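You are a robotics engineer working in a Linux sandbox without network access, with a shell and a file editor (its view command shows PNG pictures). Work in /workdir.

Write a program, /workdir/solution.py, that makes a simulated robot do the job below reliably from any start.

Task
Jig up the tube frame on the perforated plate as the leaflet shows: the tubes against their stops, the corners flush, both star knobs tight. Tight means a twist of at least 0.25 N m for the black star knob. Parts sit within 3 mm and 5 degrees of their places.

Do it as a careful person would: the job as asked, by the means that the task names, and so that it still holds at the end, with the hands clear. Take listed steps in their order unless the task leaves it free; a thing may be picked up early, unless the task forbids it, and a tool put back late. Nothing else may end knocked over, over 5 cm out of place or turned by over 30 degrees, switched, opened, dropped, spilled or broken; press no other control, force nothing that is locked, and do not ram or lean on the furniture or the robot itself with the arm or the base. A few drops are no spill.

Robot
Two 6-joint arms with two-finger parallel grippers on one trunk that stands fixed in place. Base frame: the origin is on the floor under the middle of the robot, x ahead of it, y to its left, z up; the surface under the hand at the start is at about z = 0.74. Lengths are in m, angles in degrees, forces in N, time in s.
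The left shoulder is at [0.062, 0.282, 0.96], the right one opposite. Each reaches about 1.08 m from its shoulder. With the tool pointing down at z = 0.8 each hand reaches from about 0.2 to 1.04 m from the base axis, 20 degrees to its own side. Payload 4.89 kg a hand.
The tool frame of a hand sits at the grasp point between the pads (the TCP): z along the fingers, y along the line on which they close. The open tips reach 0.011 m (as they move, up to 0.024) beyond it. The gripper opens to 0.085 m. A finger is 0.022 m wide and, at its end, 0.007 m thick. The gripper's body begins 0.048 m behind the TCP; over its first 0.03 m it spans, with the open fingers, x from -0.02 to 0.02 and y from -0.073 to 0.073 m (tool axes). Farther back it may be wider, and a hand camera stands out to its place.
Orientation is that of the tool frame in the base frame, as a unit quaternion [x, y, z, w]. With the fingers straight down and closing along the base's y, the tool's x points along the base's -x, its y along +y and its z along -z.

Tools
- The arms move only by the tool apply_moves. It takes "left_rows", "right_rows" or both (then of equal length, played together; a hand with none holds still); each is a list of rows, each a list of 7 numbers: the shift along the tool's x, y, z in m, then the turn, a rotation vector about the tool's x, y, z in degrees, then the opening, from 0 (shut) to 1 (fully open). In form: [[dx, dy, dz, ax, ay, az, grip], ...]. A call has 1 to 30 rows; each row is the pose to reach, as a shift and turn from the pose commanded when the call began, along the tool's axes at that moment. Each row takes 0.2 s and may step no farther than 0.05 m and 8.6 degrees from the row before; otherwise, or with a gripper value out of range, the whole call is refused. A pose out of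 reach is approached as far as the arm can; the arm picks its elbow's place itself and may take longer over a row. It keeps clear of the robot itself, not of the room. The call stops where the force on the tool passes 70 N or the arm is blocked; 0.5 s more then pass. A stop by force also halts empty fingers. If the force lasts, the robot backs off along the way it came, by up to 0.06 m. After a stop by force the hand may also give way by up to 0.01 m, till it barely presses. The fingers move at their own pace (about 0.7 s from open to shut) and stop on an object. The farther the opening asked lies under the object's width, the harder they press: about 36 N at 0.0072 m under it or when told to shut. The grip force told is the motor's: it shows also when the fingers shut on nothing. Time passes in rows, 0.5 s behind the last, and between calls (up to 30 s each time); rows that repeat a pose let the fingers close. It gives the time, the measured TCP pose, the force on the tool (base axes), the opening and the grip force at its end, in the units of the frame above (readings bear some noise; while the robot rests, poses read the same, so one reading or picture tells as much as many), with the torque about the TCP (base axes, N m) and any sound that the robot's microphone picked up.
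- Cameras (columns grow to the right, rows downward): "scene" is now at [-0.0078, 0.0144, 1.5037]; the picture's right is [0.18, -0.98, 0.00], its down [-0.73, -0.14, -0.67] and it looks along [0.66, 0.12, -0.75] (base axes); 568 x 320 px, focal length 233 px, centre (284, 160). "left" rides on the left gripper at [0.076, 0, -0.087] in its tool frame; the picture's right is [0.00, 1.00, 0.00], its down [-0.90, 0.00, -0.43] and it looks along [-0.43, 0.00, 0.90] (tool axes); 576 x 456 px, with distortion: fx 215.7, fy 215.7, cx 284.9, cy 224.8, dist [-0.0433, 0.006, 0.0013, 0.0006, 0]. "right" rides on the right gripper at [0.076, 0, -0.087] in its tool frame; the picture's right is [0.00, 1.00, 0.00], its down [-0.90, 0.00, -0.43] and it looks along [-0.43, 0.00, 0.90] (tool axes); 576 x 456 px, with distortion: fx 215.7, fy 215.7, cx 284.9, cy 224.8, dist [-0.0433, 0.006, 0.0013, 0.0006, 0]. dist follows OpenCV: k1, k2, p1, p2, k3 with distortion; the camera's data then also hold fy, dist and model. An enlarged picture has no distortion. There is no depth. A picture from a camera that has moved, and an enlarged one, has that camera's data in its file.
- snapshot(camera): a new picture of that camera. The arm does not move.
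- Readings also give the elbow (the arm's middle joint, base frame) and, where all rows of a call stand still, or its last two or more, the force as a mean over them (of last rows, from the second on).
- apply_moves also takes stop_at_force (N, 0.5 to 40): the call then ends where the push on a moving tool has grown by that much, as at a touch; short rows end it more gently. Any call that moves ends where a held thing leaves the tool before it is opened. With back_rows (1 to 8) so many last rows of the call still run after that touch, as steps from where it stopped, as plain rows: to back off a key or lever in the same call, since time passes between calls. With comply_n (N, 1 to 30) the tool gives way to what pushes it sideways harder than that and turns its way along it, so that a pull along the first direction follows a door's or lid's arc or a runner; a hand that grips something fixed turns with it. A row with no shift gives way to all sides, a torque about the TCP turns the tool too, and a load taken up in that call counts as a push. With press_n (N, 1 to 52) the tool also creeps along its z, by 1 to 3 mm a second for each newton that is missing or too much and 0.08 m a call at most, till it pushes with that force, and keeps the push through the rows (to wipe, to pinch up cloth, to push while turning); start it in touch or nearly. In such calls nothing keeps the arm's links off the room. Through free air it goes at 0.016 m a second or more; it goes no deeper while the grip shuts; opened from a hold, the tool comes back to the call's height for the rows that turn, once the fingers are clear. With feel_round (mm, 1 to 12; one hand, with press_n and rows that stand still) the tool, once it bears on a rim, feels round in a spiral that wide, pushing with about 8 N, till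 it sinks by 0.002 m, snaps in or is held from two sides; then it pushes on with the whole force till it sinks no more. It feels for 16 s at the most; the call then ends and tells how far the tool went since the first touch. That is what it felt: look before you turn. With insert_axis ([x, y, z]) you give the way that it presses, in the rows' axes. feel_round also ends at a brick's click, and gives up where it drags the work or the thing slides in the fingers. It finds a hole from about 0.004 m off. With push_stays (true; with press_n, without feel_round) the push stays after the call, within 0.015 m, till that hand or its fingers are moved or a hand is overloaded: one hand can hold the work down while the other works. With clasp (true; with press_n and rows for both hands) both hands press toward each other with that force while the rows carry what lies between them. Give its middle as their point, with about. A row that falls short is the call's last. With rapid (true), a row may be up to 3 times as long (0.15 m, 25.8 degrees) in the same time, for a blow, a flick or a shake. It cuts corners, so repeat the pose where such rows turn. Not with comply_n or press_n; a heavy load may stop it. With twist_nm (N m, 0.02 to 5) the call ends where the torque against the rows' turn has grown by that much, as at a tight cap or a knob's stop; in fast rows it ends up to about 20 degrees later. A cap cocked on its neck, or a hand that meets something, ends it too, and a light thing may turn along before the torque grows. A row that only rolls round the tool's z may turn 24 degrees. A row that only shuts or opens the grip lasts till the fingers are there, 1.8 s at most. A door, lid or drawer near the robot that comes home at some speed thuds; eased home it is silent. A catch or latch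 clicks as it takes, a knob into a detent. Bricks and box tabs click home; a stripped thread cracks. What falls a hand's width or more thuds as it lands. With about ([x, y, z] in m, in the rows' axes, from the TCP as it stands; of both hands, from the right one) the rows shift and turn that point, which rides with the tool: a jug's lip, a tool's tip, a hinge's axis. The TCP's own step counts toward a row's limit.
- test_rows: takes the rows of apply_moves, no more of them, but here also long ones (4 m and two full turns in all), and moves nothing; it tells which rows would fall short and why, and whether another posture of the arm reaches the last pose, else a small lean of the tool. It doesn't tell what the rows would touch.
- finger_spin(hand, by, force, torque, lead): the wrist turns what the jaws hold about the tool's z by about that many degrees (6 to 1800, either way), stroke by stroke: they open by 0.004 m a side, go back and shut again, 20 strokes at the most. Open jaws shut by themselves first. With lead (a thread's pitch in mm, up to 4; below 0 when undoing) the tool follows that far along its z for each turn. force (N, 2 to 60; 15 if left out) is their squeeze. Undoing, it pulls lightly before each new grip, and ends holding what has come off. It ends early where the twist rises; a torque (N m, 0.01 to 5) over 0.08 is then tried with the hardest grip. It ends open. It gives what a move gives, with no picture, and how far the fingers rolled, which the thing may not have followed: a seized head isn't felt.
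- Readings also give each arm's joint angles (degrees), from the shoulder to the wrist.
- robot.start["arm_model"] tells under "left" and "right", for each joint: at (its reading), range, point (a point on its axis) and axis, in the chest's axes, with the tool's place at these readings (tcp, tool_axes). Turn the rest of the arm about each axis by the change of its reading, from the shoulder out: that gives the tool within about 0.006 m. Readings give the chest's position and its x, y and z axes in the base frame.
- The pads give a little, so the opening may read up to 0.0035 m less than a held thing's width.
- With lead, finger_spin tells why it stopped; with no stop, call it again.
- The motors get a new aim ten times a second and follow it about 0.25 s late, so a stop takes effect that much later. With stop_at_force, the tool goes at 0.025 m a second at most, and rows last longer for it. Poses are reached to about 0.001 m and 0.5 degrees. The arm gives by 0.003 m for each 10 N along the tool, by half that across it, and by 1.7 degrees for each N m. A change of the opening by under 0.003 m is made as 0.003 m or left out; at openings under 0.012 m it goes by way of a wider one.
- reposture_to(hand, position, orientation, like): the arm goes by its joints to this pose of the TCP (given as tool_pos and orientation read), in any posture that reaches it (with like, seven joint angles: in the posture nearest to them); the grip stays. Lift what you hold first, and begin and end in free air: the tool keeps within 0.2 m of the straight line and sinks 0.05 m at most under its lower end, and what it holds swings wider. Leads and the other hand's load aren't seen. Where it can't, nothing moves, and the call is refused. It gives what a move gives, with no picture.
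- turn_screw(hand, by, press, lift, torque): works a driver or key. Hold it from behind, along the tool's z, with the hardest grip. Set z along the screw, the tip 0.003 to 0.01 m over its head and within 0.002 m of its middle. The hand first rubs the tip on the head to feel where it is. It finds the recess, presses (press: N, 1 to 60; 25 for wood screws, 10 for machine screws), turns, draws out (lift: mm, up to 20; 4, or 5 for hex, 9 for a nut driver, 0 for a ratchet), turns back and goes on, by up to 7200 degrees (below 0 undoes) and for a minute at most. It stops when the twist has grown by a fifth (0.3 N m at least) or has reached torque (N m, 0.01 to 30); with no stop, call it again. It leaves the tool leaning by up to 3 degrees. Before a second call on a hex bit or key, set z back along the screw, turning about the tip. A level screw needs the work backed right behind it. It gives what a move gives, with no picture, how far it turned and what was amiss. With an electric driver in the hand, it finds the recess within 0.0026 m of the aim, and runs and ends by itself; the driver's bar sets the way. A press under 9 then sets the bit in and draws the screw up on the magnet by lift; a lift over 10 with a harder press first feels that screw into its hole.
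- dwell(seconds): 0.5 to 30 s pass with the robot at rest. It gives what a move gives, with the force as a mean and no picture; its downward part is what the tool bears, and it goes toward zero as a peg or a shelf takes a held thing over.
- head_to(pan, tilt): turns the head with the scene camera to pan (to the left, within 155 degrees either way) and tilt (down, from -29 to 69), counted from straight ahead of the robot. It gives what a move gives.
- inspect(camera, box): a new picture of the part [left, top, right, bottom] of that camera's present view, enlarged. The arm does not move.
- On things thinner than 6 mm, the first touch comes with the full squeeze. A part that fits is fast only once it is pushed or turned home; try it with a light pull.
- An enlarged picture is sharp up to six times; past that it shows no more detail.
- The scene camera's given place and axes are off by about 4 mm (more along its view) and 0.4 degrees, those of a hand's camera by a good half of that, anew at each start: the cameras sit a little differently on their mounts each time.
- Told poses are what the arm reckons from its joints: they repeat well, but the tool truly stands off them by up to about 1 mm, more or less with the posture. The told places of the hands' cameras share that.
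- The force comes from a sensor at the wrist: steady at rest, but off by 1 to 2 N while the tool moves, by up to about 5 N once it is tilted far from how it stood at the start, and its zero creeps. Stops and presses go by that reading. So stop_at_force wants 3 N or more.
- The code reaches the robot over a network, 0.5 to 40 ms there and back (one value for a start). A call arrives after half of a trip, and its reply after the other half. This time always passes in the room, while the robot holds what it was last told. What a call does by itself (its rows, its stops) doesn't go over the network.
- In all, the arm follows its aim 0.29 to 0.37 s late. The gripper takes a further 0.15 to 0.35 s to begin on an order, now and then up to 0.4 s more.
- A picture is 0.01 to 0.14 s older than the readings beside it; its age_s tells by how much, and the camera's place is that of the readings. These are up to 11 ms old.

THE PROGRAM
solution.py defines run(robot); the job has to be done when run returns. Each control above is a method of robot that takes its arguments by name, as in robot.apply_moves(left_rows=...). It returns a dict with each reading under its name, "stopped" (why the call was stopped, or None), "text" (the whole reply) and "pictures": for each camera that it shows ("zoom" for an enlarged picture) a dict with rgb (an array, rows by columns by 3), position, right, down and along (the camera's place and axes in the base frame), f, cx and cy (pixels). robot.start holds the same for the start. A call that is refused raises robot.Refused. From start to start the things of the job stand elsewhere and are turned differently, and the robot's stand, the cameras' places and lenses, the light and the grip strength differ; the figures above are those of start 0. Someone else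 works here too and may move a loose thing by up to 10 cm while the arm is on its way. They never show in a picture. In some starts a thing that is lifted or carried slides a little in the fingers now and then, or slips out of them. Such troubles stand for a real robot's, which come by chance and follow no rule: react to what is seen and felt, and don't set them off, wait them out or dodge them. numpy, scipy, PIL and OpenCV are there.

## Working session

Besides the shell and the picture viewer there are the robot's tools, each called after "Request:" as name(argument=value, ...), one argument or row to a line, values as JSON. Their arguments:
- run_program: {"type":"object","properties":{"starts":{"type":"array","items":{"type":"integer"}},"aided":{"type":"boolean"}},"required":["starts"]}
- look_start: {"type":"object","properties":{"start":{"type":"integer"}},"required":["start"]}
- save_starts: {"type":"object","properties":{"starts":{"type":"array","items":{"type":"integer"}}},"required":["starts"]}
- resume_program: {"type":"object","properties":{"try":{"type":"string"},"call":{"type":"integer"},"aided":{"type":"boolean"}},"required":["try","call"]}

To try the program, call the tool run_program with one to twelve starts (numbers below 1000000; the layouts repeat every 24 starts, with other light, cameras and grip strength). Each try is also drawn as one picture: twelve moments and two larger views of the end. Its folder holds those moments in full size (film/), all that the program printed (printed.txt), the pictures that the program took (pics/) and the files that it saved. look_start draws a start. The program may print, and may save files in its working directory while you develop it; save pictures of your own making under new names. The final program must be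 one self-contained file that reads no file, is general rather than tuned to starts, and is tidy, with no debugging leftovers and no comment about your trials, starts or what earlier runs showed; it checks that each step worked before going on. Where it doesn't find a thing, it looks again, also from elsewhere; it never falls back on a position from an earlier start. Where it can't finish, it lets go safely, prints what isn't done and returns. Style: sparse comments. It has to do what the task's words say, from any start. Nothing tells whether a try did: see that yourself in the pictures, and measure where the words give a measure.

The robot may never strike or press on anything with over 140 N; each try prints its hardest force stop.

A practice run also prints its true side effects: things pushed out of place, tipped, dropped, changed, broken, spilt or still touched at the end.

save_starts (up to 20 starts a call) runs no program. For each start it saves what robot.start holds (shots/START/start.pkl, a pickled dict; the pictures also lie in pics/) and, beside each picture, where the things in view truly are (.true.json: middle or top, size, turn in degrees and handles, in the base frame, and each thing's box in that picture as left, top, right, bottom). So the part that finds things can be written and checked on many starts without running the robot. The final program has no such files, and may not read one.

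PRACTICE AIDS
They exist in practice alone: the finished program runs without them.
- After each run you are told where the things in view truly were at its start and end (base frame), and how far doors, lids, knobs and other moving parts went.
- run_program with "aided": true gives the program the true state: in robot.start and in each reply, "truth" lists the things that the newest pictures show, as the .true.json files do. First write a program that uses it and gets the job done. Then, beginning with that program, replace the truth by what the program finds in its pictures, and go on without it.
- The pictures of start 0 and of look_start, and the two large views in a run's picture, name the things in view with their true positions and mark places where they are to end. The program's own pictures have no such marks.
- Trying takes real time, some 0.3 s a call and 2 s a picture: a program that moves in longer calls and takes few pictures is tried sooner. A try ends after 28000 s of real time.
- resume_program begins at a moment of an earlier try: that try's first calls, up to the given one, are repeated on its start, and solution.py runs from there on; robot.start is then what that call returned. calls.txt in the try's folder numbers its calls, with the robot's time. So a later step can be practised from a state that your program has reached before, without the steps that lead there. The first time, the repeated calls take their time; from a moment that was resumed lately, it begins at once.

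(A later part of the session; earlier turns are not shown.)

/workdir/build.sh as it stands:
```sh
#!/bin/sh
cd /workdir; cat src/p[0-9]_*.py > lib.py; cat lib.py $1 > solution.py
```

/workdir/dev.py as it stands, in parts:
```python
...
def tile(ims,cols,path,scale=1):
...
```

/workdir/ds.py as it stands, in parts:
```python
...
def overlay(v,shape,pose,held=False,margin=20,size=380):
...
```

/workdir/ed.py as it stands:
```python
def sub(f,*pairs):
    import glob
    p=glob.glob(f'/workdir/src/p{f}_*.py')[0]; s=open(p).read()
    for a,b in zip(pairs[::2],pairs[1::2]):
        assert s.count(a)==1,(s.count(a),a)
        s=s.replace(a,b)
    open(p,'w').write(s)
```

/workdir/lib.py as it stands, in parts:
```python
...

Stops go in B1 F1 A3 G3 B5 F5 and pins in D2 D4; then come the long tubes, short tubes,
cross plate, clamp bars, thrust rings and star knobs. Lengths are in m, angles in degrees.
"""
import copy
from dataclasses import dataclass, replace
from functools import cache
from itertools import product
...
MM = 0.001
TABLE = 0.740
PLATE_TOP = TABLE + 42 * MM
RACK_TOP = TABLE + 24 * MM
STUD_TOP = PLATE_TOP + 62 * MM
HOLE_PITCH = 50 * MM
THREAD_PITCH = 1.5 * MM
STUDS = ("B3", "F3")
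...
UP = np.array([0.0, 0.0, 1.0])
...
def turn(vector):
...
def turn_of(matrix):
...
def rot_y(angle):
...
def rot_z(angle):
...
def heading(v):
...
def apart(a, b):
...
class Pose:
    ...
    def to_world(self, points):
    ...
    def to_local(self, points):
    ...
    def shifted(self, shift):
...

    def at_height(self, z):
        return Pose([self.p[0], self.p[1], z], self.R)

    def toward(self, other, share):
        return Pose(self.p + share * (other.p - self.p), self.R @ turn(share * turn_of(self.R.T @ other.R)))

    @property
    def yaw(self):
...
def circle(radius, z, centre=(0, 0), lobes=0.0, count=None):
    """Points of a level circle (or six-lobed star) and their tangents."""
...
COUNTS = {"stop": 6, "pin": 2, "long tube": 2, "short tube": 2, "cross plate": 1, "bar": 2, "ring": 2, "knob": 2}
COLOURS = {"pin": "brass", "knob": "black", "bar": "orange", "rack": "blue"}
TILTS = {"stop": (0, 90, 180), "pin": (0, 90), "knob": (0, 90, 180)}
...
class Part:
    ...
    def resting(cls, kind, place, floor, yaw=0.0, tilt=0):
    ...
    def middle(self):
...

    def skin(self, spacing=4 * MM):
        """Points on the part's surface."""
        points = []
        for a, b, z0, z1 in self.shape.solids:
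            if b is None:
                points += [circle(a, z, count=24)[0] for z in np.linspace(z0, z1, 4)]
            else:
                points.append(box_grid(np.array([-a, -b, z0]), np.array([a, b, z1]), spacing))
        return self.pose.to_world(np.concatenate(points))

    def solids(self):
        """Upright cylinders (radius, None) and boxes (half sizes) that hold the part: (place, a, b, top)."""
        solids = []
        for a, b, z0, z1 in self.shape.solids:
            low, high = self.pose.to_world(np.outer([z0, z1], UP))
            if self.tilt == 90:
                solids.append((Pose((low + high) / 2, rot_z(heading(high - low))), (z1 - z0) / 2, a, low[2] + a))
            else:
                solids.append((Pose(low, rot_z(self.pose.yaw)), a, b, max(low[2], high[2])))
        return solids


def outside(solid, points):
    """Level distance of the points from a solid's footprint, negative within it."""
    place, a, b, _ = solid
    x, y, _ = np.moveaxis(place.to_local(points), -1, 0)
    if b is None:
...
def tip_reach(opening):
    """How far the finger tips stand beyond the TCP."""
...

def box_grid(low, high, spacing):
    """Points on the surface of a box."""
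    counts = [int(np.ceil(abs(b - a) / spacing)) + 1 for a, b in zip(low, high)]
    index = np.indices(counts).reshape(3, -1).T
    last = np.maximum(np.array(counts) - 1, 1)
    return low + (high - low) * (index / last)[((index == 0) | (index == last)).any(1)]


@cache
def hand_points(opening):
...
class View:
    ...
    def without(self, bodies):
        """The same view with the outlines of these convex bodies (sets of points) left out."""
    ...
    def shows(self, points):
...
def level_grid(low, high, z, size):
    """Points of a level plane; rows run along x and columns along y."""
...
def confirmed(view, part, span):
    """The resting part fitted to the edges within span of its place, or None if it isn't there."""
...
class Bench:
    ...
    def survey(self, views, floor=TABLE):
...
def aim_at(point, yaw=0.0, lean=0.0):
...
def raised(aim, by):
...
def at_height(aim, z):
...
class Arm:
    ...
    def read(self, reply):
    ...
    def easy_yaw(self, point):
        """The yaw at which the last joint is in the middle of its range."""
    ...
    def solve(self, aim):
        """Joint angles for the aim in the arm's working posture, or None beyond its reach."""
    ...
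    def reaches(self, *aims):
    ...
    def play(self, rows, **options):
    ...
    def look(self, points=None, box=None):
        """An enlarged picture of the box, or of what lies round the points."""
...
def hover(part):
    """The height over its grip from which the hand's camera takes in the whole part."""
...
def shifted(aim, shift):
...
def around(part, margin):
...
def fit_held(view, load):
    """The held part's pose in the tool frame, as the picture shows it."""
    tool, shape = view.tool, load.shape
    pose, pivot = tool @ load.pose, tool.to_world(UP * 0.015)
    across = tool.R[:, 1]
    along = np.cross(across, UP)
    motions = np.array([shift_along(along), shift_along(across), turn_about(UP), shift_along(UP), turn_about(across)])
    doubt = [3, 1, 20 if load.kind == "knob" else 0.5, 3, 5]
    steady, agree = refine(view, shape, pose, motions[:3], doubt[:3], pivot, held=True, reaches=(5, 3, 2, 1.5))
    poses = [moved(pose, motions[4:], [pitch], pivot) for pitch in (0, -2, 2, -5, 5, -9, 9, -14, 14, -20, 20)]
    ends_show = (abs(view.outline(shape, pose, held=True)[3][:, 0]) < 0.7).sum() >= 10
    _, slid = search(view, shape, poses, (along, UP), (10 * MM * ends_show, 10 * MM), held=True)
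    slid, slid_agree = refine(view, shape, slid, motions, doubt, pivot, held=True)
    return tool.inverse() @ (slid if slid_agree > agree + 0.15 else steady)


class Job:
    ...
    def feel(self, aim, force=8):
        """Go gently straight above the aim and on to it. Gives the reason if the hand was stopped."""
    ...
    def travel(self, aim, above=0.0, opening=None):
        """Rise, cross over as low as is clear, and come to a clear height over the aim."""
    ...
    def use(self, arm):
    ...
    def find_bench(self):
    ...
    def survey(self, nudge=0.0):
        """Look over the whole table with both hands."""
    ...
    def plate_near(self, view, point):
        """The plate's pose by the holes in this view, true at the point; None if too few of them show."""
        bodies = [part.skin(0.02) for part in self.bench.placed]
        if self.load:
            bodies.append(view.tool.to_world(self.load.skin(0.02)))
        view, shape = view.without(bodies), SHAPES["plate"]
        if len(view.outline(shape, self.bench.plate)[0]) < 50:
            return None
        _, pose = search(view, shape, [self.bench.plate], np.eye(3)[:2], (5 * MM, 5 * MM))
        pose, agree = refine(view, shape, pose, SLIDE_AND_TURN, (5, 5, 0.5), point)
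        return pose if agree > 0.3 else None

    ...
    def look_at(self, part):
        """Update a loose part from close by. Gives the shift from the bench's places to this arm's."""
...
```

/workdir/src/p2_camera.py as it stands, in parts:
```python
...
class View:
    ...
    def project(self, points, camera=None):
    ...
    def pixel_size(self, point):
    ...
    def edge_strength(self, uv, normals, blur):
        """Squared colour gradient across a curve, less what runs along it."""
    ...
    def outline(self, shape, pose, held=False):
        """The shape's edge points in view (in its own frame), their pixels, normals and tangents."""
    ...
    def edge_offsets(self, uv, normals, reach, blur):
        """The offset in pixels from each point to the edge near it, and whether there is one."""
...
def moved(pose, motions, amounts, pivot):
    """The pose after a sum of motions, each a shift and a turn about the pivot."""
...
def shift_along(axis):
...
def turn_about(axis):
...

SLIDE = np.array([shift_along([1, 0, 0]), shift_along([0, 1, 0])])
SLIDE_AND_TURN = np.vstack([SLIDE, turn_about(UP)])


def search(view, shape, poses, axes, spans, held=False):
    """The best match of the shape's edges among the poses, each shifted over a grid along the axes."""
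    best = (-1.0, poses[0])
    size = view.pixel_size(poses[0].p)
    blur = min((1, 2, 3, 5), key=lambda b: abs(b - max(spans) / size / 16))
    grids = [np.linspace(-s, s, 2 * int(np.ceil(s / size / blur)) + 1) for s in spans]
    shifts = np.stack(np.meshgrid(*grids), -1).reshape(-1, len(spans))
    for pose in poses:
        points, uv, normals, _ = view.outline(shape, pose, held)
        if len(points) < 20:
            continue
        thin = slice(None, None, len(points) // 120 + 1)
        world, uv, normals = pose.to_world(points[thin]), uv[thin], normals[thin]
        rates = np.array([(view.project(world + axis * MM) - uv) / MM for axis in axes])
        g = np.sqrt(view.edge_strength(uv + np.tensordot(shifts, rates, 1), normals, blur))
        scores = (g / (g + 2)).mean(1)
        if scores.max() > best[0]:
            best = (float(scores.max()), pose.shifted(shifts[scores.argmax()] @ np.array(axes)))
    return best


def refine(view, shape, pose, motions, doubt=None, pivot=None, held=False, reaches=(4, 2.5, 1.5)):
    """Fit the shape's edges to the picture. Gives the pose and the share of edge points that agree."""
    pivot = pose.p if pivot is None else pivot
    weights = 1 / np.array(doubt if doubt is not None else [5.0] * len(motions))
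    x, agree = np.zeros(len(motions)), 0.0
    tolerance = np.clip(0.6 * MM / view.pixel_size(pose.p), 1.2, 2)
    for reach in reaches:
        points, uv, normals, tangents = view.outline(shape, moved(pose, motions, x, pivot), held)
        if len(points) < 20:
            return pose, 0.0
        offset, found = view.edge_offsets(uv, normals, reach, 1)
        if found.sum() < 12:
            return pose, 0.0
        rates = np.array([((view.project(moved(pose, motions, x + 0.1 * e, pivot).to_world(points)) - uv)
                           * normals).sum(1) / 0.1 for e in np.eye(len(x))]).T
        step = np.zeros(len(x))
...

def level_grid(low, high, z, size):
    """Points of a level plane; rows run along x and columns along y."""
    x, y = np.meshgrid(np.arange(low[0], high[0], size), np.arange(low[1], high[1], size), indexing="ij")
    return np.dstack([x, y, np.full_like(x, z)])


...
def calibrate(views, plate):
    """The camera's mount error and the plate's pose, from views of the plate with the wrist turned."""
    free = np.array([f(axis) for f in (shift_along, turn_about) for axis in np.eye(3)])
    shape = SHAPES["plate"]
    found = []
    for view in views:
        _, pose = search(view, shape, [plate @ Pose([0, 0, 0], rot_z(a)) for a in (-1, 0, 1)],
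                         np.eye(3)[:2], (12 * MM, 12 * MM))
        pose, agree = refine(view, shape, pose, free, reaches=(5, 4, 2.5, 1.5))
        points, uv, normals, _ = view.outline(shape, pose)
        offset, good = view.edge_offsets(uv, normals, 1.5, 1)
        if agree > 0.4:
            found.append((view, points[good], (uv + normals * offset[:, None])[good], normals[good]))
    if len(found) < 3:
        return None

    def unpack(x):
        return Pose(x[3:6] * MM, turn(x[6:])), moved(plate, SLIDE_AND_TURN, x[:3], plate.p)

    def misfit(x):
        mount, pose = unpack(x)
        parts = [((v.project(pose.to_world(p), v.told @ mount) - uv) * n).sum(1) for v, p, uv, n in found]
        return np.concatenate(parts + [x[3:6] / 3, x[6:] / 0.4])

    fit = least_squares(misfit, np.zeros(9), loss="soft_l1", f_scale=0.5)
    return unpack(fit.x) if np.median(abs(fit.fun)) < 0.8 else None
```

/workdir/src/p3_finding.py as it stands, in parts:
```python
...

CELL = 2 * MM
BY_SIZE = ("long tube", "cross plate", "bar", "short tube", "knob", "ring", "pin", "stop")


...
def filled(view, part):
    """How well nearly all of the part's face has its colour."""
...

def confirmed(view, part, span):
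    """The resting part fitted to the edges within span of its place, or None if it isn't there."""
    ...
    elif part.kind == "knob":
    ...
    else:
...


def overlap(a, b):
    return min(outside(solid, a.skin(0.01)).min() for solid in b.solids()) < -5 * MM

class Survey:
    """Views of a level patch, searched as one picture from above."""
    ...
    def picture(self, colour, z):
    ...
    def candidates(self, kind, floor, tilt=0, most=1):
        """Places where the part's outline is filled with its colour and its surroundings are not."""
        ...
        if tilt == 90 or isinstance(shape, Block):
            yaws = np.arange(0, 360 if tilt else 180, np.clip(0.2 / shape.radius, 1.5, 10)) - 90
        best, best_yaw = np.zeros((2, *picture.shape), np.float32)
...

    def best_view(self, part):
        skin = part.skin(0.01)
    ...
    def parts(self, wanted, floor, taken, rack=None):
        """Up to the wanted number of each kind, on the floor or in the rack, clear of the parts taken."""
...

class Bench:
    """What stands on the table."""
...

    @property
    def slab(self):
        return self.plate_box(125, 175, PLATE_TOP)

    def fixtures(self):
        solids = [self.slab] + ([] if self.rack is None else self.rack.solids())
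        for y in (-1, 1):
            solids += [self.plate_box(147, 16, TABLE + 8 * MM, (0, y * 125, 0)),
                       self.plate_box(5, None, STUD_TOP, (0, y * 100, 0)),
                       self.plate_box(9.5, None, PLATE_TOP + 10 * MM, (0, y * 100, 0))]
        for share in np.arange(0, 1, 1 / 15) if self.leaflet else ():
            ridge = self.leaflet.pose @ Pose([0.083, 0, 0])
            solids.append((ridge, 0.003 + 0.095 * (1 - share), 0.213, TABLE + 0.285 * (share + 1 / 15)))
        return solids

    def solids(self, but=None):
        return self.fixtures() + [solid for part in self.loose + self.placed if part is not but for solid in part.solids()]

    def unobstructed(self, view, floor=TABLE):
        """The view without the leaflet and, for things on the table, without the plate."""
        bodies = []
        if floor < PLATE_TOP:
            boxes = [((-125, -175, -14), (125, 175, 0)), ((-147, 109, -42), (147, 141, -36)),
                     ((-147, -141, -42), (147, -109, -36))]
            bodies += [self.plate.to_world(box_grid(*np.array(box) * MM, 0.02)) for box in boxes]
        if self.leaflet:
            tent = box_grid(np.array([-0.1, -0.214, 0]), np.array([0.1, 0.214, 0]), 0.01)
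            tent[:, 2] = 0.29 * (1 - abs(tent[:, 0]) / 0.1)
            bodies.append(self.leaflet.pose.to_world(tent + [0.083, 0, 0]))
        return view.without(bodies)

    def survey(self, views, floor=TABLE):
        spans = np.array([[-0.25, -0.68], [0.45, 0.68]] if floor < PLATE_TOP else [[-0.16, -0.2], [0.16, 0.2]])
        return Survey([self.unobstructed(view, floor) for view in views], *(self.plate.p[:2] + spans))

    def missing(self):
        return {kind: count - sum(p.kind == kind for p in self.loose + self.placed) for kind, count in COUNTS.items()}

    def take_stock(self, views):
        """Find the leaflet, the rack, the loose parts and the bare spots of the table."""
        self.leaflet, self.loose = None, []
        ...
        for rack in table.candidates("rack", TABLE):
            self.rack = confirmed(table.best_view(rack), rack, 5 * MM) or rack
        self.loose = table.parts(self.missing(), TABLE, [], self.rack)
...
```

View /workdir/v/a.png

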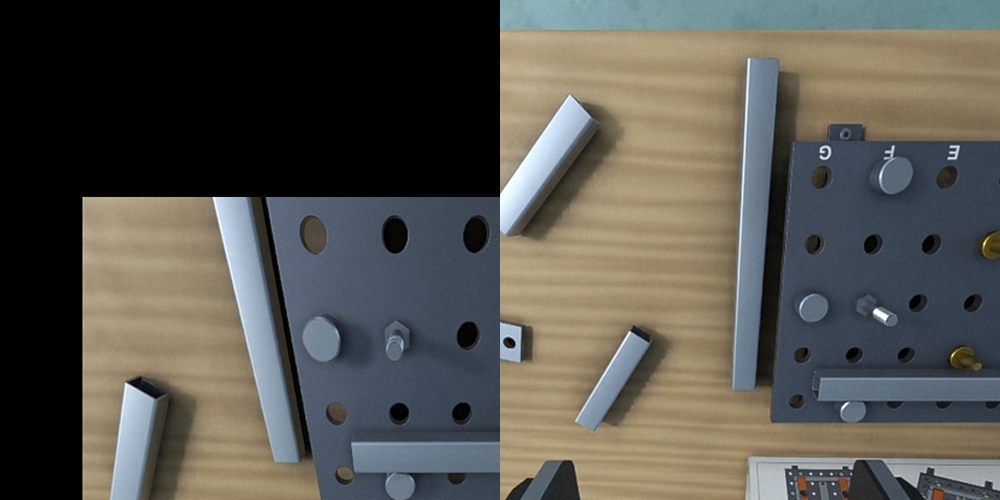

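```bash
cd /workdir && cat > x_t.py <<'E'


def run(robot):
    np.set_printoptions(precision=1, suppress=True, linewidth=200)
    job = Job(robot); job.find_bench(); job.survey()
    B = job.bench
    tubes = sorted((p for p in B.loose if p.kind == "long tube"), key=lambda p: -p.middle[1])
    pick = lambda k, n=0: [p for p in B.loose if p.kind == k][n]
    lying = [p for p in B.loose if p.tilt == 90]
    for part, press, way, opening in [(tubes[0], 12, [0, -.02, 0], 0), (tubes[0], 25, [0, -.01, 0], 0), (pick("cross plate"), 10, [0, -.03, 0], 0), (pick("ring"), 6, [-.03, 0, 0], 0), (pick("bar"), 12, [0, .03, 0], 0), (pick("knob"), 6, [-.03, 0, 0], 0)] + [(p, 6, p.pose.R[:, 2] * .03, 0) for p in lying[:1]]:
        try:
            top = part.skin()[:, 2].max()
            for arm in job.arms:
                aim = aim_at([*part.middle[:2], top + tip_reach(0)], 90 * arm.sign if "tube" in part.kind else arm.easy_yaw(part.middle), 0)
                if arm.reaches(aim, raised(aim, .1)): break
            else: print("skip", part.kind); continue
            job.use(arm); job.travel(aim, hover(part), 0.001); job.look_at(part); before = part.pose
            aim[:2] = part.middle[:2]
            job.travel(aim); print(part.kind, job.feel(raised(aim, -.004), 5), (arm.aim - aim)[:3] * 1e3, arm.opening)
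            n = 10; d = arm.tool.R.T @ np.array(way)
            arm.play(np.zeros((4, 6)), press_n=press); print("  pressed", arm.force, (arm.aim - aim)[:3] * 1e3)
            r = arm.play([np.r_[d * (k + 1) / n, 0, 0, 0] for k in range(n)], press_n=press); print("  dragged", arm.force, (arm.aim - aim)[:3] * 1e3, r["stopped"])
            job.travel(arm.aim, hover(part), 0.04)
            v = arm.look(around(part, .06))
            for share in (1, .5, 0):
                seen = confirmed(v, replace(part, pose=before.shifted(np.array(way) * share)), 8 * MM)
                if seen: print("  moved", (seen.middle - part.middle) * 1e3, seen.pose.yaw - before.yaw); part.pose = seen.pose; break
        except Surprise as e: print(e)
E
sh build.sh x_t.py
```

```text
(no output)
```

Request:
run_program(
  starts=[5],
)

```text
start 5: the program ran to its end; ended at 134 s after 79 calls; force stops 0; side effects: none; picture: runs/022_start5/film.png
truly, at the start (base frame, m): silver stop middle [0.623, 0.468, 0.76], turned -70.0 degrees; silver stop middle [0.67, 0.33, 0.766], turned -90.0 degrees; silver stop middle [0.72, 0.38, 0.766], turned -90.0 degrees; silver stop middle [0.72, 0.33, 0.766], turned -90.0 degrees; silver stop middle [0.892, 0.392, 0.76], turned 4.0 degrees; silver stop middle [0.77, 0.33, 0.766], turned -90.0 degrees; brass locating pin middle [0.653, 0.597, 0.764], turned -133.0 degrees; brass locating pin middle [1.02, 0.389, 0.764], turned 163.0 degrees; long square tube middle [0.752, -0.102, 0.752], turned -1.0 degrees; short square tube middle [0.688, -0.284, 0.752], turned 135.0 degrees; orange clamp bar middle [0.924, 0.576, 0.746], turned -14.0 degrees; thrust ring middle [0.835, 0.587, 0.744], turned 107.0 degrees; long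 square tube middle [0.881, -0.162, 0.752], turned 0.0 degrees; short square tube middle [0.883, -0.243, 0.752], turned -34.0 degrees; orange clamp bar middle [0.735, 0.51, 0.746], turned -87.0 degrees; thrust ring middle [0.735, 0.603, 0.744], turned -46.0 degrees
truly, at the end (base frame, m): silver stop middle [0.623, 0.468, 0.76], turned -70.0 degrees; silver stop middle [0.67, 0.33, 0.766], turned -90.0 degrees; silver stop middle [0.72, 0.38, 0.766], turned -90.0 degrees; silver stop middle [0.72, 0.33, 0.766], turned -90.0 degrees; silver stop middle [0.892, 0.392, 0.76], turned 4.0 degrees; silver stop middle [0.77, 0.33, 0.766], turned -90.0 degrees; brass locating pin middle [0.653, 0.597, 0.764], turned -133.0 degrees; brass locating pin middle [1.02, 0.389, 0.764], turned 163.0 degrees; long square tube middle [0.753, -0.12, 0.752], turned -2.0 degrees; short square tube middle [0.688, -0.284, 0.752], turned 135.0 degrees; orange clamp bar middle [0.924, 0.606, 0.746], turned -14.0 degrees; thrust ring middle [0.806, 0.587, 0.744], turned 107.0 degrees; long square tube middle [0.881, -0.162, 0.752], turned 0.0 degrees; short square tube middle [0.883, -0.243, 0.752], turned -34.0 degrees; orange clamp bar middle [0.735, 0.51, 0.746], turned -87.0 degrees; thrust ring middle [0.735, 0.603, 0.744], turned -46.0 degrees
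long tube stopped in row 7 (right hand): the force on the tool changed by as much as was asked; the commanded pose now lies on the row's line, as far along as the tool got [-0.  -0.1 -0.5] 0.0
  pressed [-2.8  0.  11.5] [-0.  -0.1 -0.5]
  dragged [ 0.2  5.7 11.4] [  0.9 -17.7  -0.5] None
out of reach
the long tube is no longer there
cross plate stopped in row 6 (right hand): the force on the tool changed by as much as was asked; the commanded pose now lies on the row's line, as far along as the tool got [ 0.2 -0.4 -0.7] 0.0
  pressed [-2.1  0.7  9.6] [ 0.2 -0.4 -0.7]
  dragged [1.2 4.9 8.7] [  1.3 -28.1  -0.6] None
out of reach
ring stopped in row 6 (left hand): the force on the tool changed by as much as was asked; the commanded pose now lies on the row's line, as far along as the tool got [ 0.7  0.4 -0.1] 0.0
  pressed [-2.7 -0.4  6.3] [ 0.6  0.4 -0.2]
  dragged [ 2.6 -0.4  5.8] [-28.3   0.2  -0.1] None
  moved [-29.   -0.3   0. ] 0.0
bar stopped in row 7 (left hand): the force on the tool changed by as much as was asked; the commanded pose now lies on the row's line, as far along as the tool got [ 0.3  0.2 -0.1] 0.0
  pressed [-4.4 -0.8 12.4] [ 0.2  0.2 -0.1]
  dragged [ 0.8 -6.2 13. ] [ 1.5 27.8 -0. ] None
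out of reach
knob stopped in row 9 (left hand): the force on the tool changed by as much as was asked; the commanded pose now lies on the row's line, as far along as the tool got [ 0.3 -0.1  0.9] 0.0
  pressed [-3.4  1.   6.9] [ 0.3 -0.1  0.8]
  dragged [ 2.2 -0.1  6.6] [-28.3   0.1   0.8] None
  moved [-29.1   0.1   0. ] 0.32720327364619806
```

```bash
cd /workdir
cp -r src src_021 && cat > /tmp/e.py <<'E'
from ed import sub
sub(1,
'''    def skin(self, spacing=4 * MM):
        """Points on the part's surface."""
        points = []
        for a, b, z0, z1 in self.shape.solids:
            if b is None:
                points += [circle(a, z, count=24)[0] for z in np.linspace(z0, z1, 4)]
            else:
                points.append(box_grid(np.array([-a, -b, z0]), np.array([a, b, z1]), spacing))
        return self.pose.to_world(np.concatenate(points))

    def solids(self):
        """Upright cylinders (radius, None) and boxes (half sizes) that hold the part: (place, a, b, top)."""
        solids = []
        for a, b, z0, z1 in self.shape.solids:
            low, high = self.pose.to_world(np.outer([z0, z1], UP))
            if self.tilt == 90:
                solids.append((Pose((low + high) / 2, rot_z(heading(high - low))), (z1 - z0) / 2, a, low[2] + a))
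            else:
                solids.append((Pose(low, rot_z(self.pose.yaw)), a, b, max(low[2], high[2])))
        return solids


def outside(solid, points):
    """Level distance of the points from a solid's footprint, negative within it."""
    place, a, b, _ = solid
''','''    @property
    def round(self):
        """Whether it looks the same from all sides."""
        return isinstance(self.shape, Turned) and abs(self.pose.R[2, 2]) > 0.995

    @property
    def level(self):
        """The pose rolled about the part's long axis till its y axis is level."""
        block = isinstance(self.shape, Block)
        axis = self.pose.R[:, 0 if block else 2]
        R = rot_z(heading(axis)) @ rot_y(np.degrees(np.arccos(np.clip(axis[2], -1, 1))) - 90 * block)
        return self.turned(R).pose

    def turned(self, R):
        return replace(self, pose=Pose(self.middle - R[:, 2] * self.shape.height / 2, R))

    def shifted(self, shift):
        return replace(self, pose=self.pose.shifted(shift))

    def surfaces(self, spacing):
        return [self.pose.to_world(surface(*solid, spacing)) for solid in self.shape.solids]

    def skin(self, spacing=4 * MM):
        return np.concatenate(self.surfaces(spacing))

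    def heights(self):
        z = self.skin(1)[:, 2]
        return z.min(), z.max()

    def solids(self):
        solids, R = [], rot_z(heading(self.level.R[:, 1]) - 90)
        for points in self.surfaces(1):
            foot = Pose([*points.mean(0)[:2], points[:, 2].min()], R)
            a, b, _ = abs(foot.to_local(points)).max(0)
            solids.append(Solid(foot, a, None if self.round else b, points[:, 2].max()))
        return solids


# An upright box with half sizes a and b, or a cylinder of radius a, from its foot to its top.
Solid = namedtuple("Solid", "foot a b top")


def box_grid(low, high, spacing):
    """Points on the surface of a box."""
    counts = [int(np.ceil(abs(b - a) / spacing)) + 1 for a, b in zip(low, high)]
    index = np.indices(counts).reshape(3, -1).T
    last = np.maximum(np.array(counts) - 1, 1)
    return low + (high - low) * (index / last)[((index == 0) | (index == last)).any(1)]


def surface(a, b, z0, z1, spacing):
    if b is None:
        return np.concatenate([circle(a, z, count=24)[0] for z in np.linspace(z0, z1, 4)])
    return box_grid(np.array([-a, -b, z0]), np.array([a, b, z1]), spacing)


def outside(solid, points):
    """Level distance of the points from a solid's footprint, negative within it."""
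    place, a, b, _ = solid
''',
'''def box_grid(low, high, spacing):
    """Points on the surface of a box."""
    counts = [int(np.ceil(abs(b - a) / spacing)) + 1 for a, b in zip(low, high)]
    index = np.indices(counts).reshape(3, -1).T
    last = np.maximum(np.array(counts) - 1, 1)
    return low + (high - low) * (index / last)[((index == 0) | (index == last)).any(1)]


@cache''','@cache',
'import copy\n','import copy\nfrom collections import namedtuple\n',
'''    def at_height(self, z):
        return Pose([self.p[0], self.p[1], z], self.R)

    def toward(self, other, share):
        return Pose(self.p + share * (other.p - self.p), self.R @ turn(share * turn_of(self.R.T @ other.R)))

''','',
'RACK_TOP = TABLE + 24 * MM\n','PLATE_UNDERSIDE = TABLE + 28 * MM\nRACK_TOP = TABLE + 24 * MM\n')
s=open('src/p2_camera.py').read()
a=s.index('SLIDE = np.array'); b=s.index('def level_grid')
s=s[:a]+'''SLIDE = np.array([shift_along([1, 0, 0]), shift_along([0, 1, 0])])
SLIDE_AND_TURN = np.vstack([SLIDE, turn_about(UP)])
FREE = np.array([motion(axis) for motion in (shift_along, turn_about) for axis in np.eye(3)])


def search(views, shape, poses, axes, spans, held=False, steps=16):
    """The poses, each shifted along the axes to where its edges match best; the best match first."""
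    size = np.mean([view.pixel_size(poses[0].p) for view in views])
    blur = min((1, 2, 3, 5, 8), key=lambda b: abs(b - spans[-1] / size / steps))
    grids = [np.linspace(-s, s, 2 * int(np.ceil(s / size / blur)) + 1) for s in spans]
    shifts = np.stack(np.meshgrid(*grids), -1).reshape(-1, len(spans))
    matches = []
    for pose in poses:
        scores = np.zeros(len(shifts))
        for view in views:
            points, uv, normals, _ = view.outline(shape, pose, held)
            if len(points) >= 20:
                thin = slice(None, None, len(points) * len(views) // 160 + 1)
                world, uv, normals = pose.to_world(points[thin]), uv[thin], normals[thin]
                rates = np.array([(view.project(world + axis * MM) - uv) / MM for axis in axes])
                g = np.sqrt(view.edge_strength(uv + np.tensordot(shifts, rates, 1), normals, blur))
                scores += (g / (g + 2)).mean(1)
        matches.append((scores.max(), pose.shifted(shifts[scores.argmax()] @ np.array(axes)) if scores.any() else pose))
    return [pose for _, pose in sorted(matches, key=lambda match: -match[0])]


def edge_misfit(view, shape, pose, nudged, reach, held):
    """For each edge point: offset, whether found, whether lengthwise, tolerance, and rates for the nudged poses."""
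    points, uv, normals, tangents = view.outline(shape, pose, held)
    if len(points) < 20:
        return np.zeros((0, 4 + len(nudged)))
    offset, found = view.edge_offsets(uv, normals, reach, 1)
    tolerance = np.full(len(uv), np.clip(0.6 * MM / view.pixel_size(pose.p), 1.2, 2))
    rates = [((view.project(other.to_world(points)) - uv) * normals).sum(1) for other in nudged]
    return np.column_stack([offset, found, abs(tangents[:, 0]) > 0.7, tolerance, *rates])


def refine(views, shape, pose, motions, doubt=None, pivot=None, held=False, reaches=(4, 2.5, 1.5)):
    """Fit the shape's edges to the pictures. Gives the pose and the share of edge points that agree."""
    pivot = pose.p if pivot is None else pivot
    weights = 1 / np.array(doubt if doubt is not None else [5.0] * len(motions))
    x, agree = np.zeros(len(motions)), 0.0
    for reach in reaches:
        now, *nudged = (moved(pose, motions, x + 0.1 * e, pivot) for e in np.eye(len(x) + 1)[:, 1:])
        table = np.concatenate([edge_misfit(view, shape, now, nudged, reach, held) for view in views])
        (offset, found, lengthwise, tolerance), rates = table[:, :4].T, table[:, 4:] / 0.1
        if found.sum() < 12:
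            return pose, 0.0
        step = np.zeros(len(x))
        for _ in range(6):
            w = found / (1 + ((offset - rates @ step) / (0.2 + 0.25 * reach)) ** 2) ** 2
            step = np.linalg.solve((rates.T * w) @ rates + np.diag(weights ** 2),
                                   (rates.T * w) @ offset - weights ** 2 * x)
        x += step
        good = found * (abs(offset - rates @ step) < tolerance)
        agree = min(float(good[side].mean()) for side in (lengthwise == 1, lengthwise == 0) if side.sum() >= 10)
    return moved(pose, motions, x, pivot), agree


'''+s[b:]
open('src/p2_camera.py','w').write(s)
sub(2,'''    free = np.array([f(axis) for f in (shift_along, turn_about) for axis in np.eye(3)])
''','',
'''        _, pose = search(view, shape, [plate @ Pose([0, 0, 0], rot_z(a)) for a in (-1, 0, 1)],
                         np.eye(3)[:2], (12 * MM, 12 * MM))
        pose, agree = refine(view, shape, pose, free, reaches=(5, 4, 2.5, 1.5))
''','''        poses = [plate @ Pose([0, 0, 0], rot_z(a)) for a in (-1, 0, 1)]
        pose = search([view], shape, poses, np.eye(3)[:2], (12 * MM, 12 * MM))[0]
        pose, agree = refine([view], shape, pose, FREE, reaches=(5, 4, 2.5, 1.5))
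''')

s=open('src/p3_finding.py').read()
a=s.index('def confirmed'); b=s.index('def overlap')
s=s[:a]+'''def angle_step(shape):
    return float(np.clip(0.2 / shape.radius, 1.5, 10))


def confirmed(view, part, span):
    """The part fitted to the edges within span of its place, or None if it isn't there."""
    shape, pivot = part.shape, part.middle
    if not part.round:
        motions, yaws = SLIDE_AND_TURN, np.array([-1, 0, 1]) * min(span / shape.radius * 20, 6)
    elif part.kind == "knob":
        motions, yaws = SLIDE_AND_TURN, np.arange(0, 60, 10)
    else:
        motions, yaws = SLIDE, [0]
    poses = [part.turned(rot_z(yaw) @ part.pose.R).pose for yaw in yaws]
    pose = search([view], shape, poses, np.eye(3)[:2], (span, span))[0]
    pose, agree = refine([view], shape, pose, motions, pivot=pivot, reaches=(3, 2, 1.5))
    part = replace(part, pose=pose, merit=agree)
    if isinstance(shape, Block):
        return part if agree > 0.35 and filled(view, part) > 0.25 else None
    close = view.pixel_size(pivot) < 0.7 * MM
    return part if close and agree > 0.45 or agree > 0.2 and filled(view, part) > 0.25 else None


def located(views, guess):
    """The best fit of a part that lies near the guess in any attitude, from views of several sides."""
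    shape, step = guess.shape, angle_step(guess.shape)
    if isinstance(shape, Block):
        turns = [guess.pose.R @ rot_z(yaw * step) @ rot_y(pitch) @ turn([roll, 0, 0])
                 for yaw in range(-2, 3) for pitch in np.arange(-24, 25, 2 * step) for roll in (0, -20, 20)]
        spans = (shape.length / 6, 12 * MM, 15 * MM)
    else:
        turns = [rot_z(yaw) @ rot_y(tilt) for tilt in range(0, 91 if guess.kind == "ring" else 181, 18)
                 for yaw in np.linspace(0, 360, int(20 * np.sin(np.radians(tilt))) + 1, endpoint=False)]
        spans = (12 * MM, 12 * MM, 15 * MM)
    poses = [guess.turned(R).pose for R in turns]
    fits = []
    for pose in search(views, shape, poses, rot_z(guess.pose.yaw).T, spans, steps=6)[:8]:
        pivot = replace(guess, pose=pose).middle
        fits.append(refine(views, shape, pose, FREE, [5, 5, 5, 10, 10, 10], pivot, reaches=(7, 5, 4, 3, 2, 1.5)))
    pose, agree = max(fits, key=lambda fit: fit[1])
    return Part(guess.kind, pose, agree)


'''+s[b:]
s=s.replace("np.clip(0.2 / shape.radius, 1.5, 10)) - 90","angle_step(shape)) - 90")
open('src/p3_finding.py','w').write(s)
sub(6,'''refine(view, shape, pose, motions[:3]''','''refine([view], shape, pose, motions[:3]''',
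'''    _, slid = search(view, shape, poses, (along, UP), (10 * MM * ends_show, 10 * MM), held=True)
    slid, slid_agree = refine(view,''','''    slid = search([view], shape, poses, (along, UP), (10 * MM * ends_show, 10 * MM), held=True)[0]
    slid, slid_agree = refine([view],''',
'''        _, pose = search(view, shape, [self.bench.plate], np.eye(3)[:2], (5 * MM, 5 * MM))
        pose, agree = refine(view,''','''        pose = search([view], shape, [self.bench.plate], np.eye(3)[:2], (5 * MM, 5 * MM))[0]
        pose, agree = refine([view],''')
E
python3 /tmp/e.py && sh build.sh && cat t_find.py
```

```text
from ds import *
import time,sys
NAME={'silver stop':'stop','brass locating pin':'pin','long square tube':'long tube','short square tube':'short tube','orange clamp bar':'bar','thrust ring':'ring','drilled cross plate':'cross plate','black star knob':'knob'}
for s in map(int,sys.argv[1:]):
    vs,p=survey(s);T=truth(s);t=time.time()
    B=Bench(p);B.take_stock(vs)
    pickle.dump(B,open(f'v/bench{s}.pkl','wb'))
    l=B.leaflet;R=B.rack
    print(s,f'{time.time()-t:.0f}s leaflet',(l.pose.p-p.p).round(3)[:2],round(l.pose.yaw,1),round(l.merit,2),'rack',(R.pose.p-p.p).round(4)[:2],round(R.pose.yaw,1),round(R.merit,2),'bare',len(B.bare),{k:v for k,v in B.missing().items() if v})
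    row=[]
    for f in B.loose:
        d=min([apart(t['centre'],f.middle) for t in T if NAME[t['name']]==f.kind and abs(t['tilt']-f.tilt)<20]+[.099])
        row.append(f'{f.kind[:2]}{f.tilt or ""} {f.merit:.2f}'+(f'[{d*1e3:.1f}]' if d<.01 else '?'))
    print('   ',*row)
```

```bash
cd /workdir && cat > /tmp/e.py <<'E'
from ed import sub
s=open('src/p3_finding.py').read()
a=s.index('class Bench')
s=s[:a]+'''def unobstructed(view, solids, z, margin=0.0):
    """The view without as much of the solids as stands higher than z."""
    return view.without([foot.to_world(surface(a + margin, b and b + margin, max(z - foot.p[2], 0), top - foot.p[2], 0.03))
                         for foot, a, b, top in solids if top > z + 0.1 * MM])


def solids_of(parts):
    return [solid for part in parts for solid in part.solids()]


class Bench:
    """What stands on the table."""

    def __init__(self, plate):
        self.plate = plate
        self.leaflet = self.rack = None
        self.loose, self.placed = [], []
        self.bare = np.zeros((0, 3))

    def on_plate(self, y, a, b, bottom, top):
        return Solid(self.plate @ Pose([0, y * MM, bottom - PLATE_TOP]), a * MM, b and b * MM, top)

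    @property
    def slab(self):
        return self.on_plate(0, 125, 175, PLATE_UNDERSIDE, PLATE_TOP)

    def fixtures(self):
        """The plate with its feet, studs and nuts, and the leaflet's tent."""
        solids = [self.slab]
        for side in (-1, 1):
            solids += [self.on_plate(side * 125, 147, 16, TABLE, TABLE + 8 * MM),
                       self.on_plate(side * 100, 5, None, PLATE_TOP, STUD_TOP),
                       self.on_plate(side * 100, 9.5, None, PLATE_TOP, PLATE_TOP + 10 * MM)]
        for share in np.arange(0, 1, 1 / 15) if self.leaflet else ():
            ridge = self.leaflet.pose @ Pose([0.083, 0, 0])
            solids.append(Solid(ridge, 0.003 + 0.095 * (1 - share), 0.213, TABLE + 0.285 * (share + 1 / 15)))
        return solids

    def solids(self, but=None):
        return self.fixtures() + solids_of(p for p in [self.rack] + self.loose + self.placed if p and p is not but)

    def inland(self, points):
        """How far the points are from the table's nearest edge."""
        xy = np.asarray(points)[..., :2]
        return np.minimum(xy - self.bare[:, :2].min(0), self.bare[:, :2].max(0) - xy).min(-1) + ROOM

    def supports(self, part):
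        """The heights of the table and of all that lies under the part."""
        skin = part.skin(0.01)
        return [TABLE] + [solid.top for solid in self.solids(but=part) if outside(solid, skin).min() < 3 * MM]

    def clear_view(self, view, part):
        return unobstructed(view, self.solids(but=part), part.heights()[1] - 5 * MM)

    def survey(self, views, floor=TABLE):
        views = [unobstructed(view, self.fixtures(), floor) for view in views]
        return Survey(views, *(self.plate.p[:2] + [[-0.25, -0.68], [0.45, 0.68]]))

    def missing(self, kind):
        return COUNTS[kind] - sum(part.kind == kind for part in self.loose + self.placed)

    def take_stock(self, views):
        """Find the leaflet, the rack, the loose parts and the bare spots of the table."""
        behind = Survey(self.survey(views).views, *(self.plate.p[:2] + [[0.12, -0.45], [0.4, 0.45]]))
        for leaflet in behind.candidates("leaflet", TABLE):
            self.leaflet = leaflet
        table = self.survey(views)
        for rack in table.candidates("rack", TABLE):
            self.rack = confirmed(table.best_view(rack), rack, 5 * MM) or rack
        self.loose = table.parts(self.rack)
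        self.find_room(views)

    def find_room(self, views):
        table = self.survey(views)
        room = cv2.distanceTransform(np.pad(table.picture("wood", TABLE) > 0.5, 1).astype(np.uint8), cv2.DIST_L2, 3)
        self.bare = level_grid(table.low, table.high, TABLE, CELL)[::10, ::10][room[1:-1:10, 1:-1:10] * CELL > ROOM]

    def still_there(self, views, part):
        seen = confirmed(best_view([self.clear_view(view, part) for view in views], part), part, 4 * MM)
        return seen is not None and apart(seen.middle, part.middle) < 4 * MM

    def suspects(self, views, kind):
        """Patches of a kind's colour that no known part accounts for, as guesses at several heights."""
        alike = solids_of(p for p in self.loose + self.placed if COLOURS.get(p.kind) == COLOURS.get(kind))
        views, guesses = [unobstructed(view, alike, TABLE, 2 * MM) for view in views], []
        for floor in (TABLE, RACK_TOP, PLATE_TOP, PLATE_TOP + 25 * MM):
            survey, kept = self.survey(views, floor), []
            for guess in best_first(g for tilt in TILTS.get(kind, (0,)) for g in survey.candidates(kind, floor, tilt, 8)):
                if (self.inland(guess.middle) > -0.02 and floor < max(self.supports(guess)) + 12 * MM
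                        and all(apart(guess.middle, other.middle) > 12 * MM for other in kept)):
                    kept.append(guess)
            guesses += kept
        return best_first(guesses)

    def settled(self, part):
        """The part resting flat on what lies under it, if it nearly does; else as it is."""
        floors = self.supports(part)
        if part.kind in ("stop", "pin") and part.tilt == 0:
            floors += [floor - SHANK for floor in floors if floor in (PLATE_TOP, RACK_TOP)]
        flats = [Part.resting(part.kind, part.middle, floor, part.bearing, part.tilt) for floor in floors]
        errors = [abs(np.subtract(flat.heights(), part.heights())).max() for flat in flats]
        return flats[np.argmin(errors)] if min(errors) < 3.5 * MM else part
'''
a=s.index('    def best_view'); b=s.index('def unobstructed')
s=s[:a]+'''    def parts(self, rack):
        """The parts that rest on the table or stand in the rack."""
        found = []
        for kind in BY_SIZE:
            fits = []
            for tilt in TILTS.get(kind, (0,)):
                for guess in self.candidates(kind, TABLE, tilt, COUNTS[kind] + 8):
                    if rack and outside(rack.solids()[0], guess.middle) < -5 * MM:
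                        guess = guess.shifted(UP * (RACK_TOP - TABLE - SHANK * (kind in ("stop", "pin") and tilt == 0)))
                    if not any(overlap(guess, other) for other in found):
                        if part := confirmed(best_view(self.views, guess), guess, 6 * MM):
                            fits.append(replace(part, merit=(part.merit + 0.3) * guess.merit ** 2 * (0.7 if tilt == 180 else 1)))
            for part in best_first(fits):
                if sum(p.kind == kind for p in found) < COUNTS[kind] and not any(overlap(part, p) for p in found):
                    found.append(part)
        return found


'''+s[b:]
s=s.replace("table.best_view(rack)","best_view(table.views, rack)")
s=s.replace('''class Survey:''','''def best_first(parts):
    return sorted(parts, key=lambda part: -part.merit)


def best_view(views, part):
    skin = part.skin(0.01)
    return max(views, key=lambda view: view.shows(skin).mean() ** 4 / np.linalg.norm(view.camera.p - part.middle) ** 2)


class Survey:''').replace("CELL = 2 * MM\n","CELL = 2 * MM\nROOM = 35 * MM\n")
open('src/p3_finding.py','w').write(s)
sub(1,'''        solids, R = [], rot_z(heading(self.level.R[:, 1]) - 90)
        for points in self.surfaces(1):
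            foot = Pose([*points.mean(0)[:2], points[:, 2].min()], R)
''','''        solids = []
        for points in self.surfaces(1):
            foot = Pose([*points.mean(0)[:2], points[:, 2].min()], rot_z(self.bearing))
''','''    @property
    def level(self):
        """The pose rolled about the part's long axis till its y axis is level."""
        block = isinstance(self.shape, Block)
        axis = self.pose.R[:, 0 if block else 2]
        R = rot_z(heading(axis)) @ rot_y(np.degrees(np.arccos(np.clip(axis[2], -1, 1))) - 90 * block)
        return self.turned(R).pose
''','''    @property
    def axis(self):
        return self.pose.R[:, 0 if isinstance(self.shape, Block) else 2]

    @property
    def bearing(self):
        return heading(self.axis)

    @property
    def level(self):
        """The pose rolled about the part's axis till its y axis is level."""
        pitch = np.degrees(np.arccos(np.clip(self.axis[2], -1, 1))) - 90 * isinstance(self.shape, Block)
        return self.turned(rot_z(self.bearing) @ rot_y(pitch)).pose
''','HOLE_PITCH = 50 * MM\n','SHANK = 18 * MM\nHOLE_PITCH = 50 * MM\n')
sub(3,'''def located(views, guess):''','''def located(views, guess):''')
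E
python3 /tmp/e.py && sh build.sh && sed -i 's/{k:v for k,v in B.missing().items() if v}/{k:B.missing(k) for k in COUNTS if B.missing(k)}/' t_find.py && (python3 t_find.py 0 1 2 3 4 5 > /tmp/o1 & python3 t_find.py 6 7 8 9 10 11 > /tmp/o2; wait; cat /tmp/o1 /tmp/o2 | cut -c1-330)
```

```text
0 13s leaflet [ 0.242 -0.034] -15.0 0.43 rack [-0.048  0.238] 0.4 0.49 bare 650 {}
    lo 0.53[3.9] lo 0.39[4.5] cr 0.67[5.0] ba 0.64[1.6] ba 0.63[0.4] sh 0.68[4.1] sh 0.66[3.4] kn 0.42? kn 0.39? ri 0.48[1.5] ri 0.44[1.0] pi 0.56[0.8] pi 0.39[1.5] st 0.48[4.1] st 0.47[1.1] st 0.40[0.9] st 0.38[0.5] st 0.37[0.6] st 0.34[0.3]
1 13s leaflet [ 0.228 -0.076] -10.5 0.47 rack [-0.05   0.238] 0.4 0.48 bare 644 {}
    lo 0.84[1.1] lo 0.77[1.4] cr 0.74? ba 0.68[0.3] ba 0.67[0.5] sh 0.77[2.5] sh 0.77[2.5] kn 0.62? kn 0.55? ri 0.57[0.7] ri 0.44[1.6] pi 0.33[0.5] pi 0.21[1.8] st 0.67[0.8] st 0.43[0.2] st 0.40[0.7] st 0.38[0.6] st 0.36[0.4] st 0.28[0.8]
2 12s leaflet [ 0.224 -0.032] -4.5 0.44 rack [-0.0503  0.2543] 0.4 0.71 bare 654 {}
    lo 0.72[1.7] lo 0.71[1.3] cr 0.47? ba 0.78[2.2] ba 0.70[1.1] sh 0.75[1.0] sh 0.49[0.7] kn 0.59? kn 0.51? ri 0.75[1.5] ri 0.52[2.9] pi 0.46[3.0] pi 0.27[0.5] st 0.58[0.6] st 0.56[2.0] st 0.56[1.2] st 0.51[2.7] st 0.50[1.2] st 0.44[1.6]
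3 14s leaflet [ 0.21  -0.084] -6.0 0.45 rack [-0.0498  0.2544] -0.2 0.82 bare 587 {}
    lo 0.82[0.9] lo 0.81[0.5] cr 0.65? ba 0.69[0.8] ba 0.65[0.8] sh 0.78[0.7] sh 0.72[0.3] kn 0.49? kn 0.39? ri 0.52[0.4] ri 0.50[0.9] pi 0.71[0.9] pi 0.45[0.1] st 0.57[1.2] st 0.47[0.6] st 0.44[0.5] st 0.43[0.7] st 0.36[0.3] st 0.36[0.1]
4 16s leaflet [ 0.204 -0.046] 6.0 0.42 rack [-0.048  0.236] 0.4 0.47 bare 661 {}
    lo 0.85[1.3] lo 0.84[0.8] cr 0.77? ba 0.72[0.5] ba 0.71[1.3] sh 0.90[0.5] sh 0.82[1.4] kn 0.49? kn 0.47? ri 0.67[0.8] ri 0.60[0.9] pi 0.63[1.3] pi 0.44[0.4] st 0.63[0.9] st 0.61[0.6] st 0.50[1.6] st 0.48[1.7] st 0.47[1.2] st90 0.43[1.5]
5 16s leaflet [0.21  0.018] -1.5 0.45 rack [-0.05   0.266] -1.5 0.44 bare 590 {}
    lo 0.73[0.9] lo 0.66[1.9] cr 0.83? ba 0.67[0.8] ba 0.63[1.6] sh 0.64[1.4] sh 0.52[2.2] kn 0.45? kn 0.42? ri 0.41[1.4] ri 0.40[0.8] pi 0.63[1.2] pi 0.33[1.0] st 0.63[2.0] st 0.47[1.5] st 0.42[0.2] st 0.40[0.3] st 0.35[1.1] st 0.28[0.8]
6 13s leaflet [ 0.24  -0.024] -3.0 0.46 rack [-0.0499  0.2538] 0.0 0.88 bare 647 {}
    lo 0.75[0.6] lo 0.72[0.6] cr 0.61? ba 0.71[0.6] ba 0.46[2.3] sh 0.71[2.5] sh 0.66[1.6] kn 0.63? kn 0.47? ri 0.44[1.7] ri 0.33[0.7] pi 0.57[1.0] pi 0.36[0.8] st 0.50[1.1] st 0.43[1.1] st 0.39[1.6] st 0.38[0.4] st 0.32[0.6] st 0.32[1.0]
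7 13s leaflet [0.226 0.02 ] -6.0 0.44 rack [-0.05  0.24] 0.4 0.48 bare 627 {}
    lo 0.78[0.4] lo 0.77[1.5] cr 0.68? ba 0.76[0.2] ba 0.54[2.0] sh 0.68[1.3] sh 0.59[1.2] kn 0.47? kn 0.34? ri 0.53[2.2] ri 0.42[1.8] pi 0.55[1.3] pi 0.43[0.8] st 0.60[1.0] st 0.48[0.9] st 0.45[1.0] st 0.43[1.3] st 0.42[1.5] st 0.36[1.1]
8 12s leaflet [ 0.204 -0.006] 0.0 0.47 rack [-0.05   0.238] 0.4 0.49 bare 629 {}
    lo 0.82[1.1] lo 0.79[1.3] cr 0.83? ba 0.75[2.0] ba 0.67[2.2] sh 0.90[1.0] sh 0.82[0.8] kn 0.61? kn 0.55? ri 0.64[2.0] ri 0.58[2.1] pi 0.57[1.8] pi 0.54[2.4] st 0.62[1.8] st 0.62[1.6] st 0.59[1.4] st 0.49[1.3] st 0.42[1.2] st90 0.42[1.5]
9 14s leaflet [ 0.232 -0.008] -1.5 0.43 rack [-0.05   0.254] 0.2 1.0 bare 612 {}
    lo 0.74[0.4] lo 0.69[1.9] cr 0.65? ba 0.68[1.2] ba 0.54[1.1] sh 0.70[0.6] sh 0.64[1.2] kn 0.60? kn 0.51? ri 0.57[0.8] ri 0.46[0.9] pi 0.67[0.8] pi 0.42[0.5] st 0.54[0.8] st 0.52[0.9] st 0.51[0.9] st 0.47[0.3] st 0.39[0.3] st 0.39[0.9]
10 15s leaflet [ 0.246 -0.06 ] 7.5 0.44 rack [-0.048  0.24 ] 2.2 0.47 bare 634 {}
    lo 0.77[0.5] lo 0.74[0.3] cr 0.70? ba 0.63[1.1] ba 0.58[0.8] sh 0.71[0.5] sh 0.68[0.9] kn 0.54? kn 0.43? ri 0.49[0.6] ri 0.43[0.1] pi 0.57[1.0] pi 0.51[1.1] st 0.57[1.3] st 0.41[0.7] st 0.39[0.6] st 0.34[0.8] st 0.32[0.2] st90 0.30[0.4]
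11 14s leaflet [ 0.226 -0.09 ] 0.0 0.44 rack [-0.05   0.238] 0.4 0.49 bare 673 {}
    lo 0.91[0.6] lo 0.87[0.8] cr 0.89? ba 0.83[0.8] ba 0.68[0.5] sh 0.84[0.5] sh 0.81[1.0] kn 0.49? kn 0.44? ri 0.62[0.3] ri 0.50[1.1] pi 0.59[1.0] pi 0.42[0.8] st 0.66[0.4] st 0.64[0.3] st 0.62[0.5] st 0.57[0.4] st 0.55[0.3] st 0.52[0.3]
```

```bash
cd /workdir && cat > /tmp/a.py <<'E'
from ds import *
ims=[]
for s in (0,1,5,9):
    vs,p=survey(s); B=Bench(p); T=B.survey(vs)
    P=T.picture("blue",TABLE+.0235); ims.append(P[20:200,380:560]*255)
    g=T.candidates("rack",TABLE)[0]; v=best_view(T.views,g); print(g.middle-p.p,g.merit,g.pose.yaw)
    ims.append(overlay(v,g.shape,g.pose,size=360)); ims[-2]=cv2.resize(ims[-2],(360,360))
tile(ims,4,'v/a.png')
E
python3 /tmp/a.py
```

```text
[-0.048  0.238 -0.03 ] 0.4940973222255707 0.36000731587409973
[-0.05   0.238 -0.03 ] 0.48132795095443726 0.36000731587409973
[-0.05   0.266 -0.03 ] 0.4363384246826172 -1.4840744733810425
[-0.05   0.254 -0.03 ] 0.6005162596702576 0.36000731587409973
```

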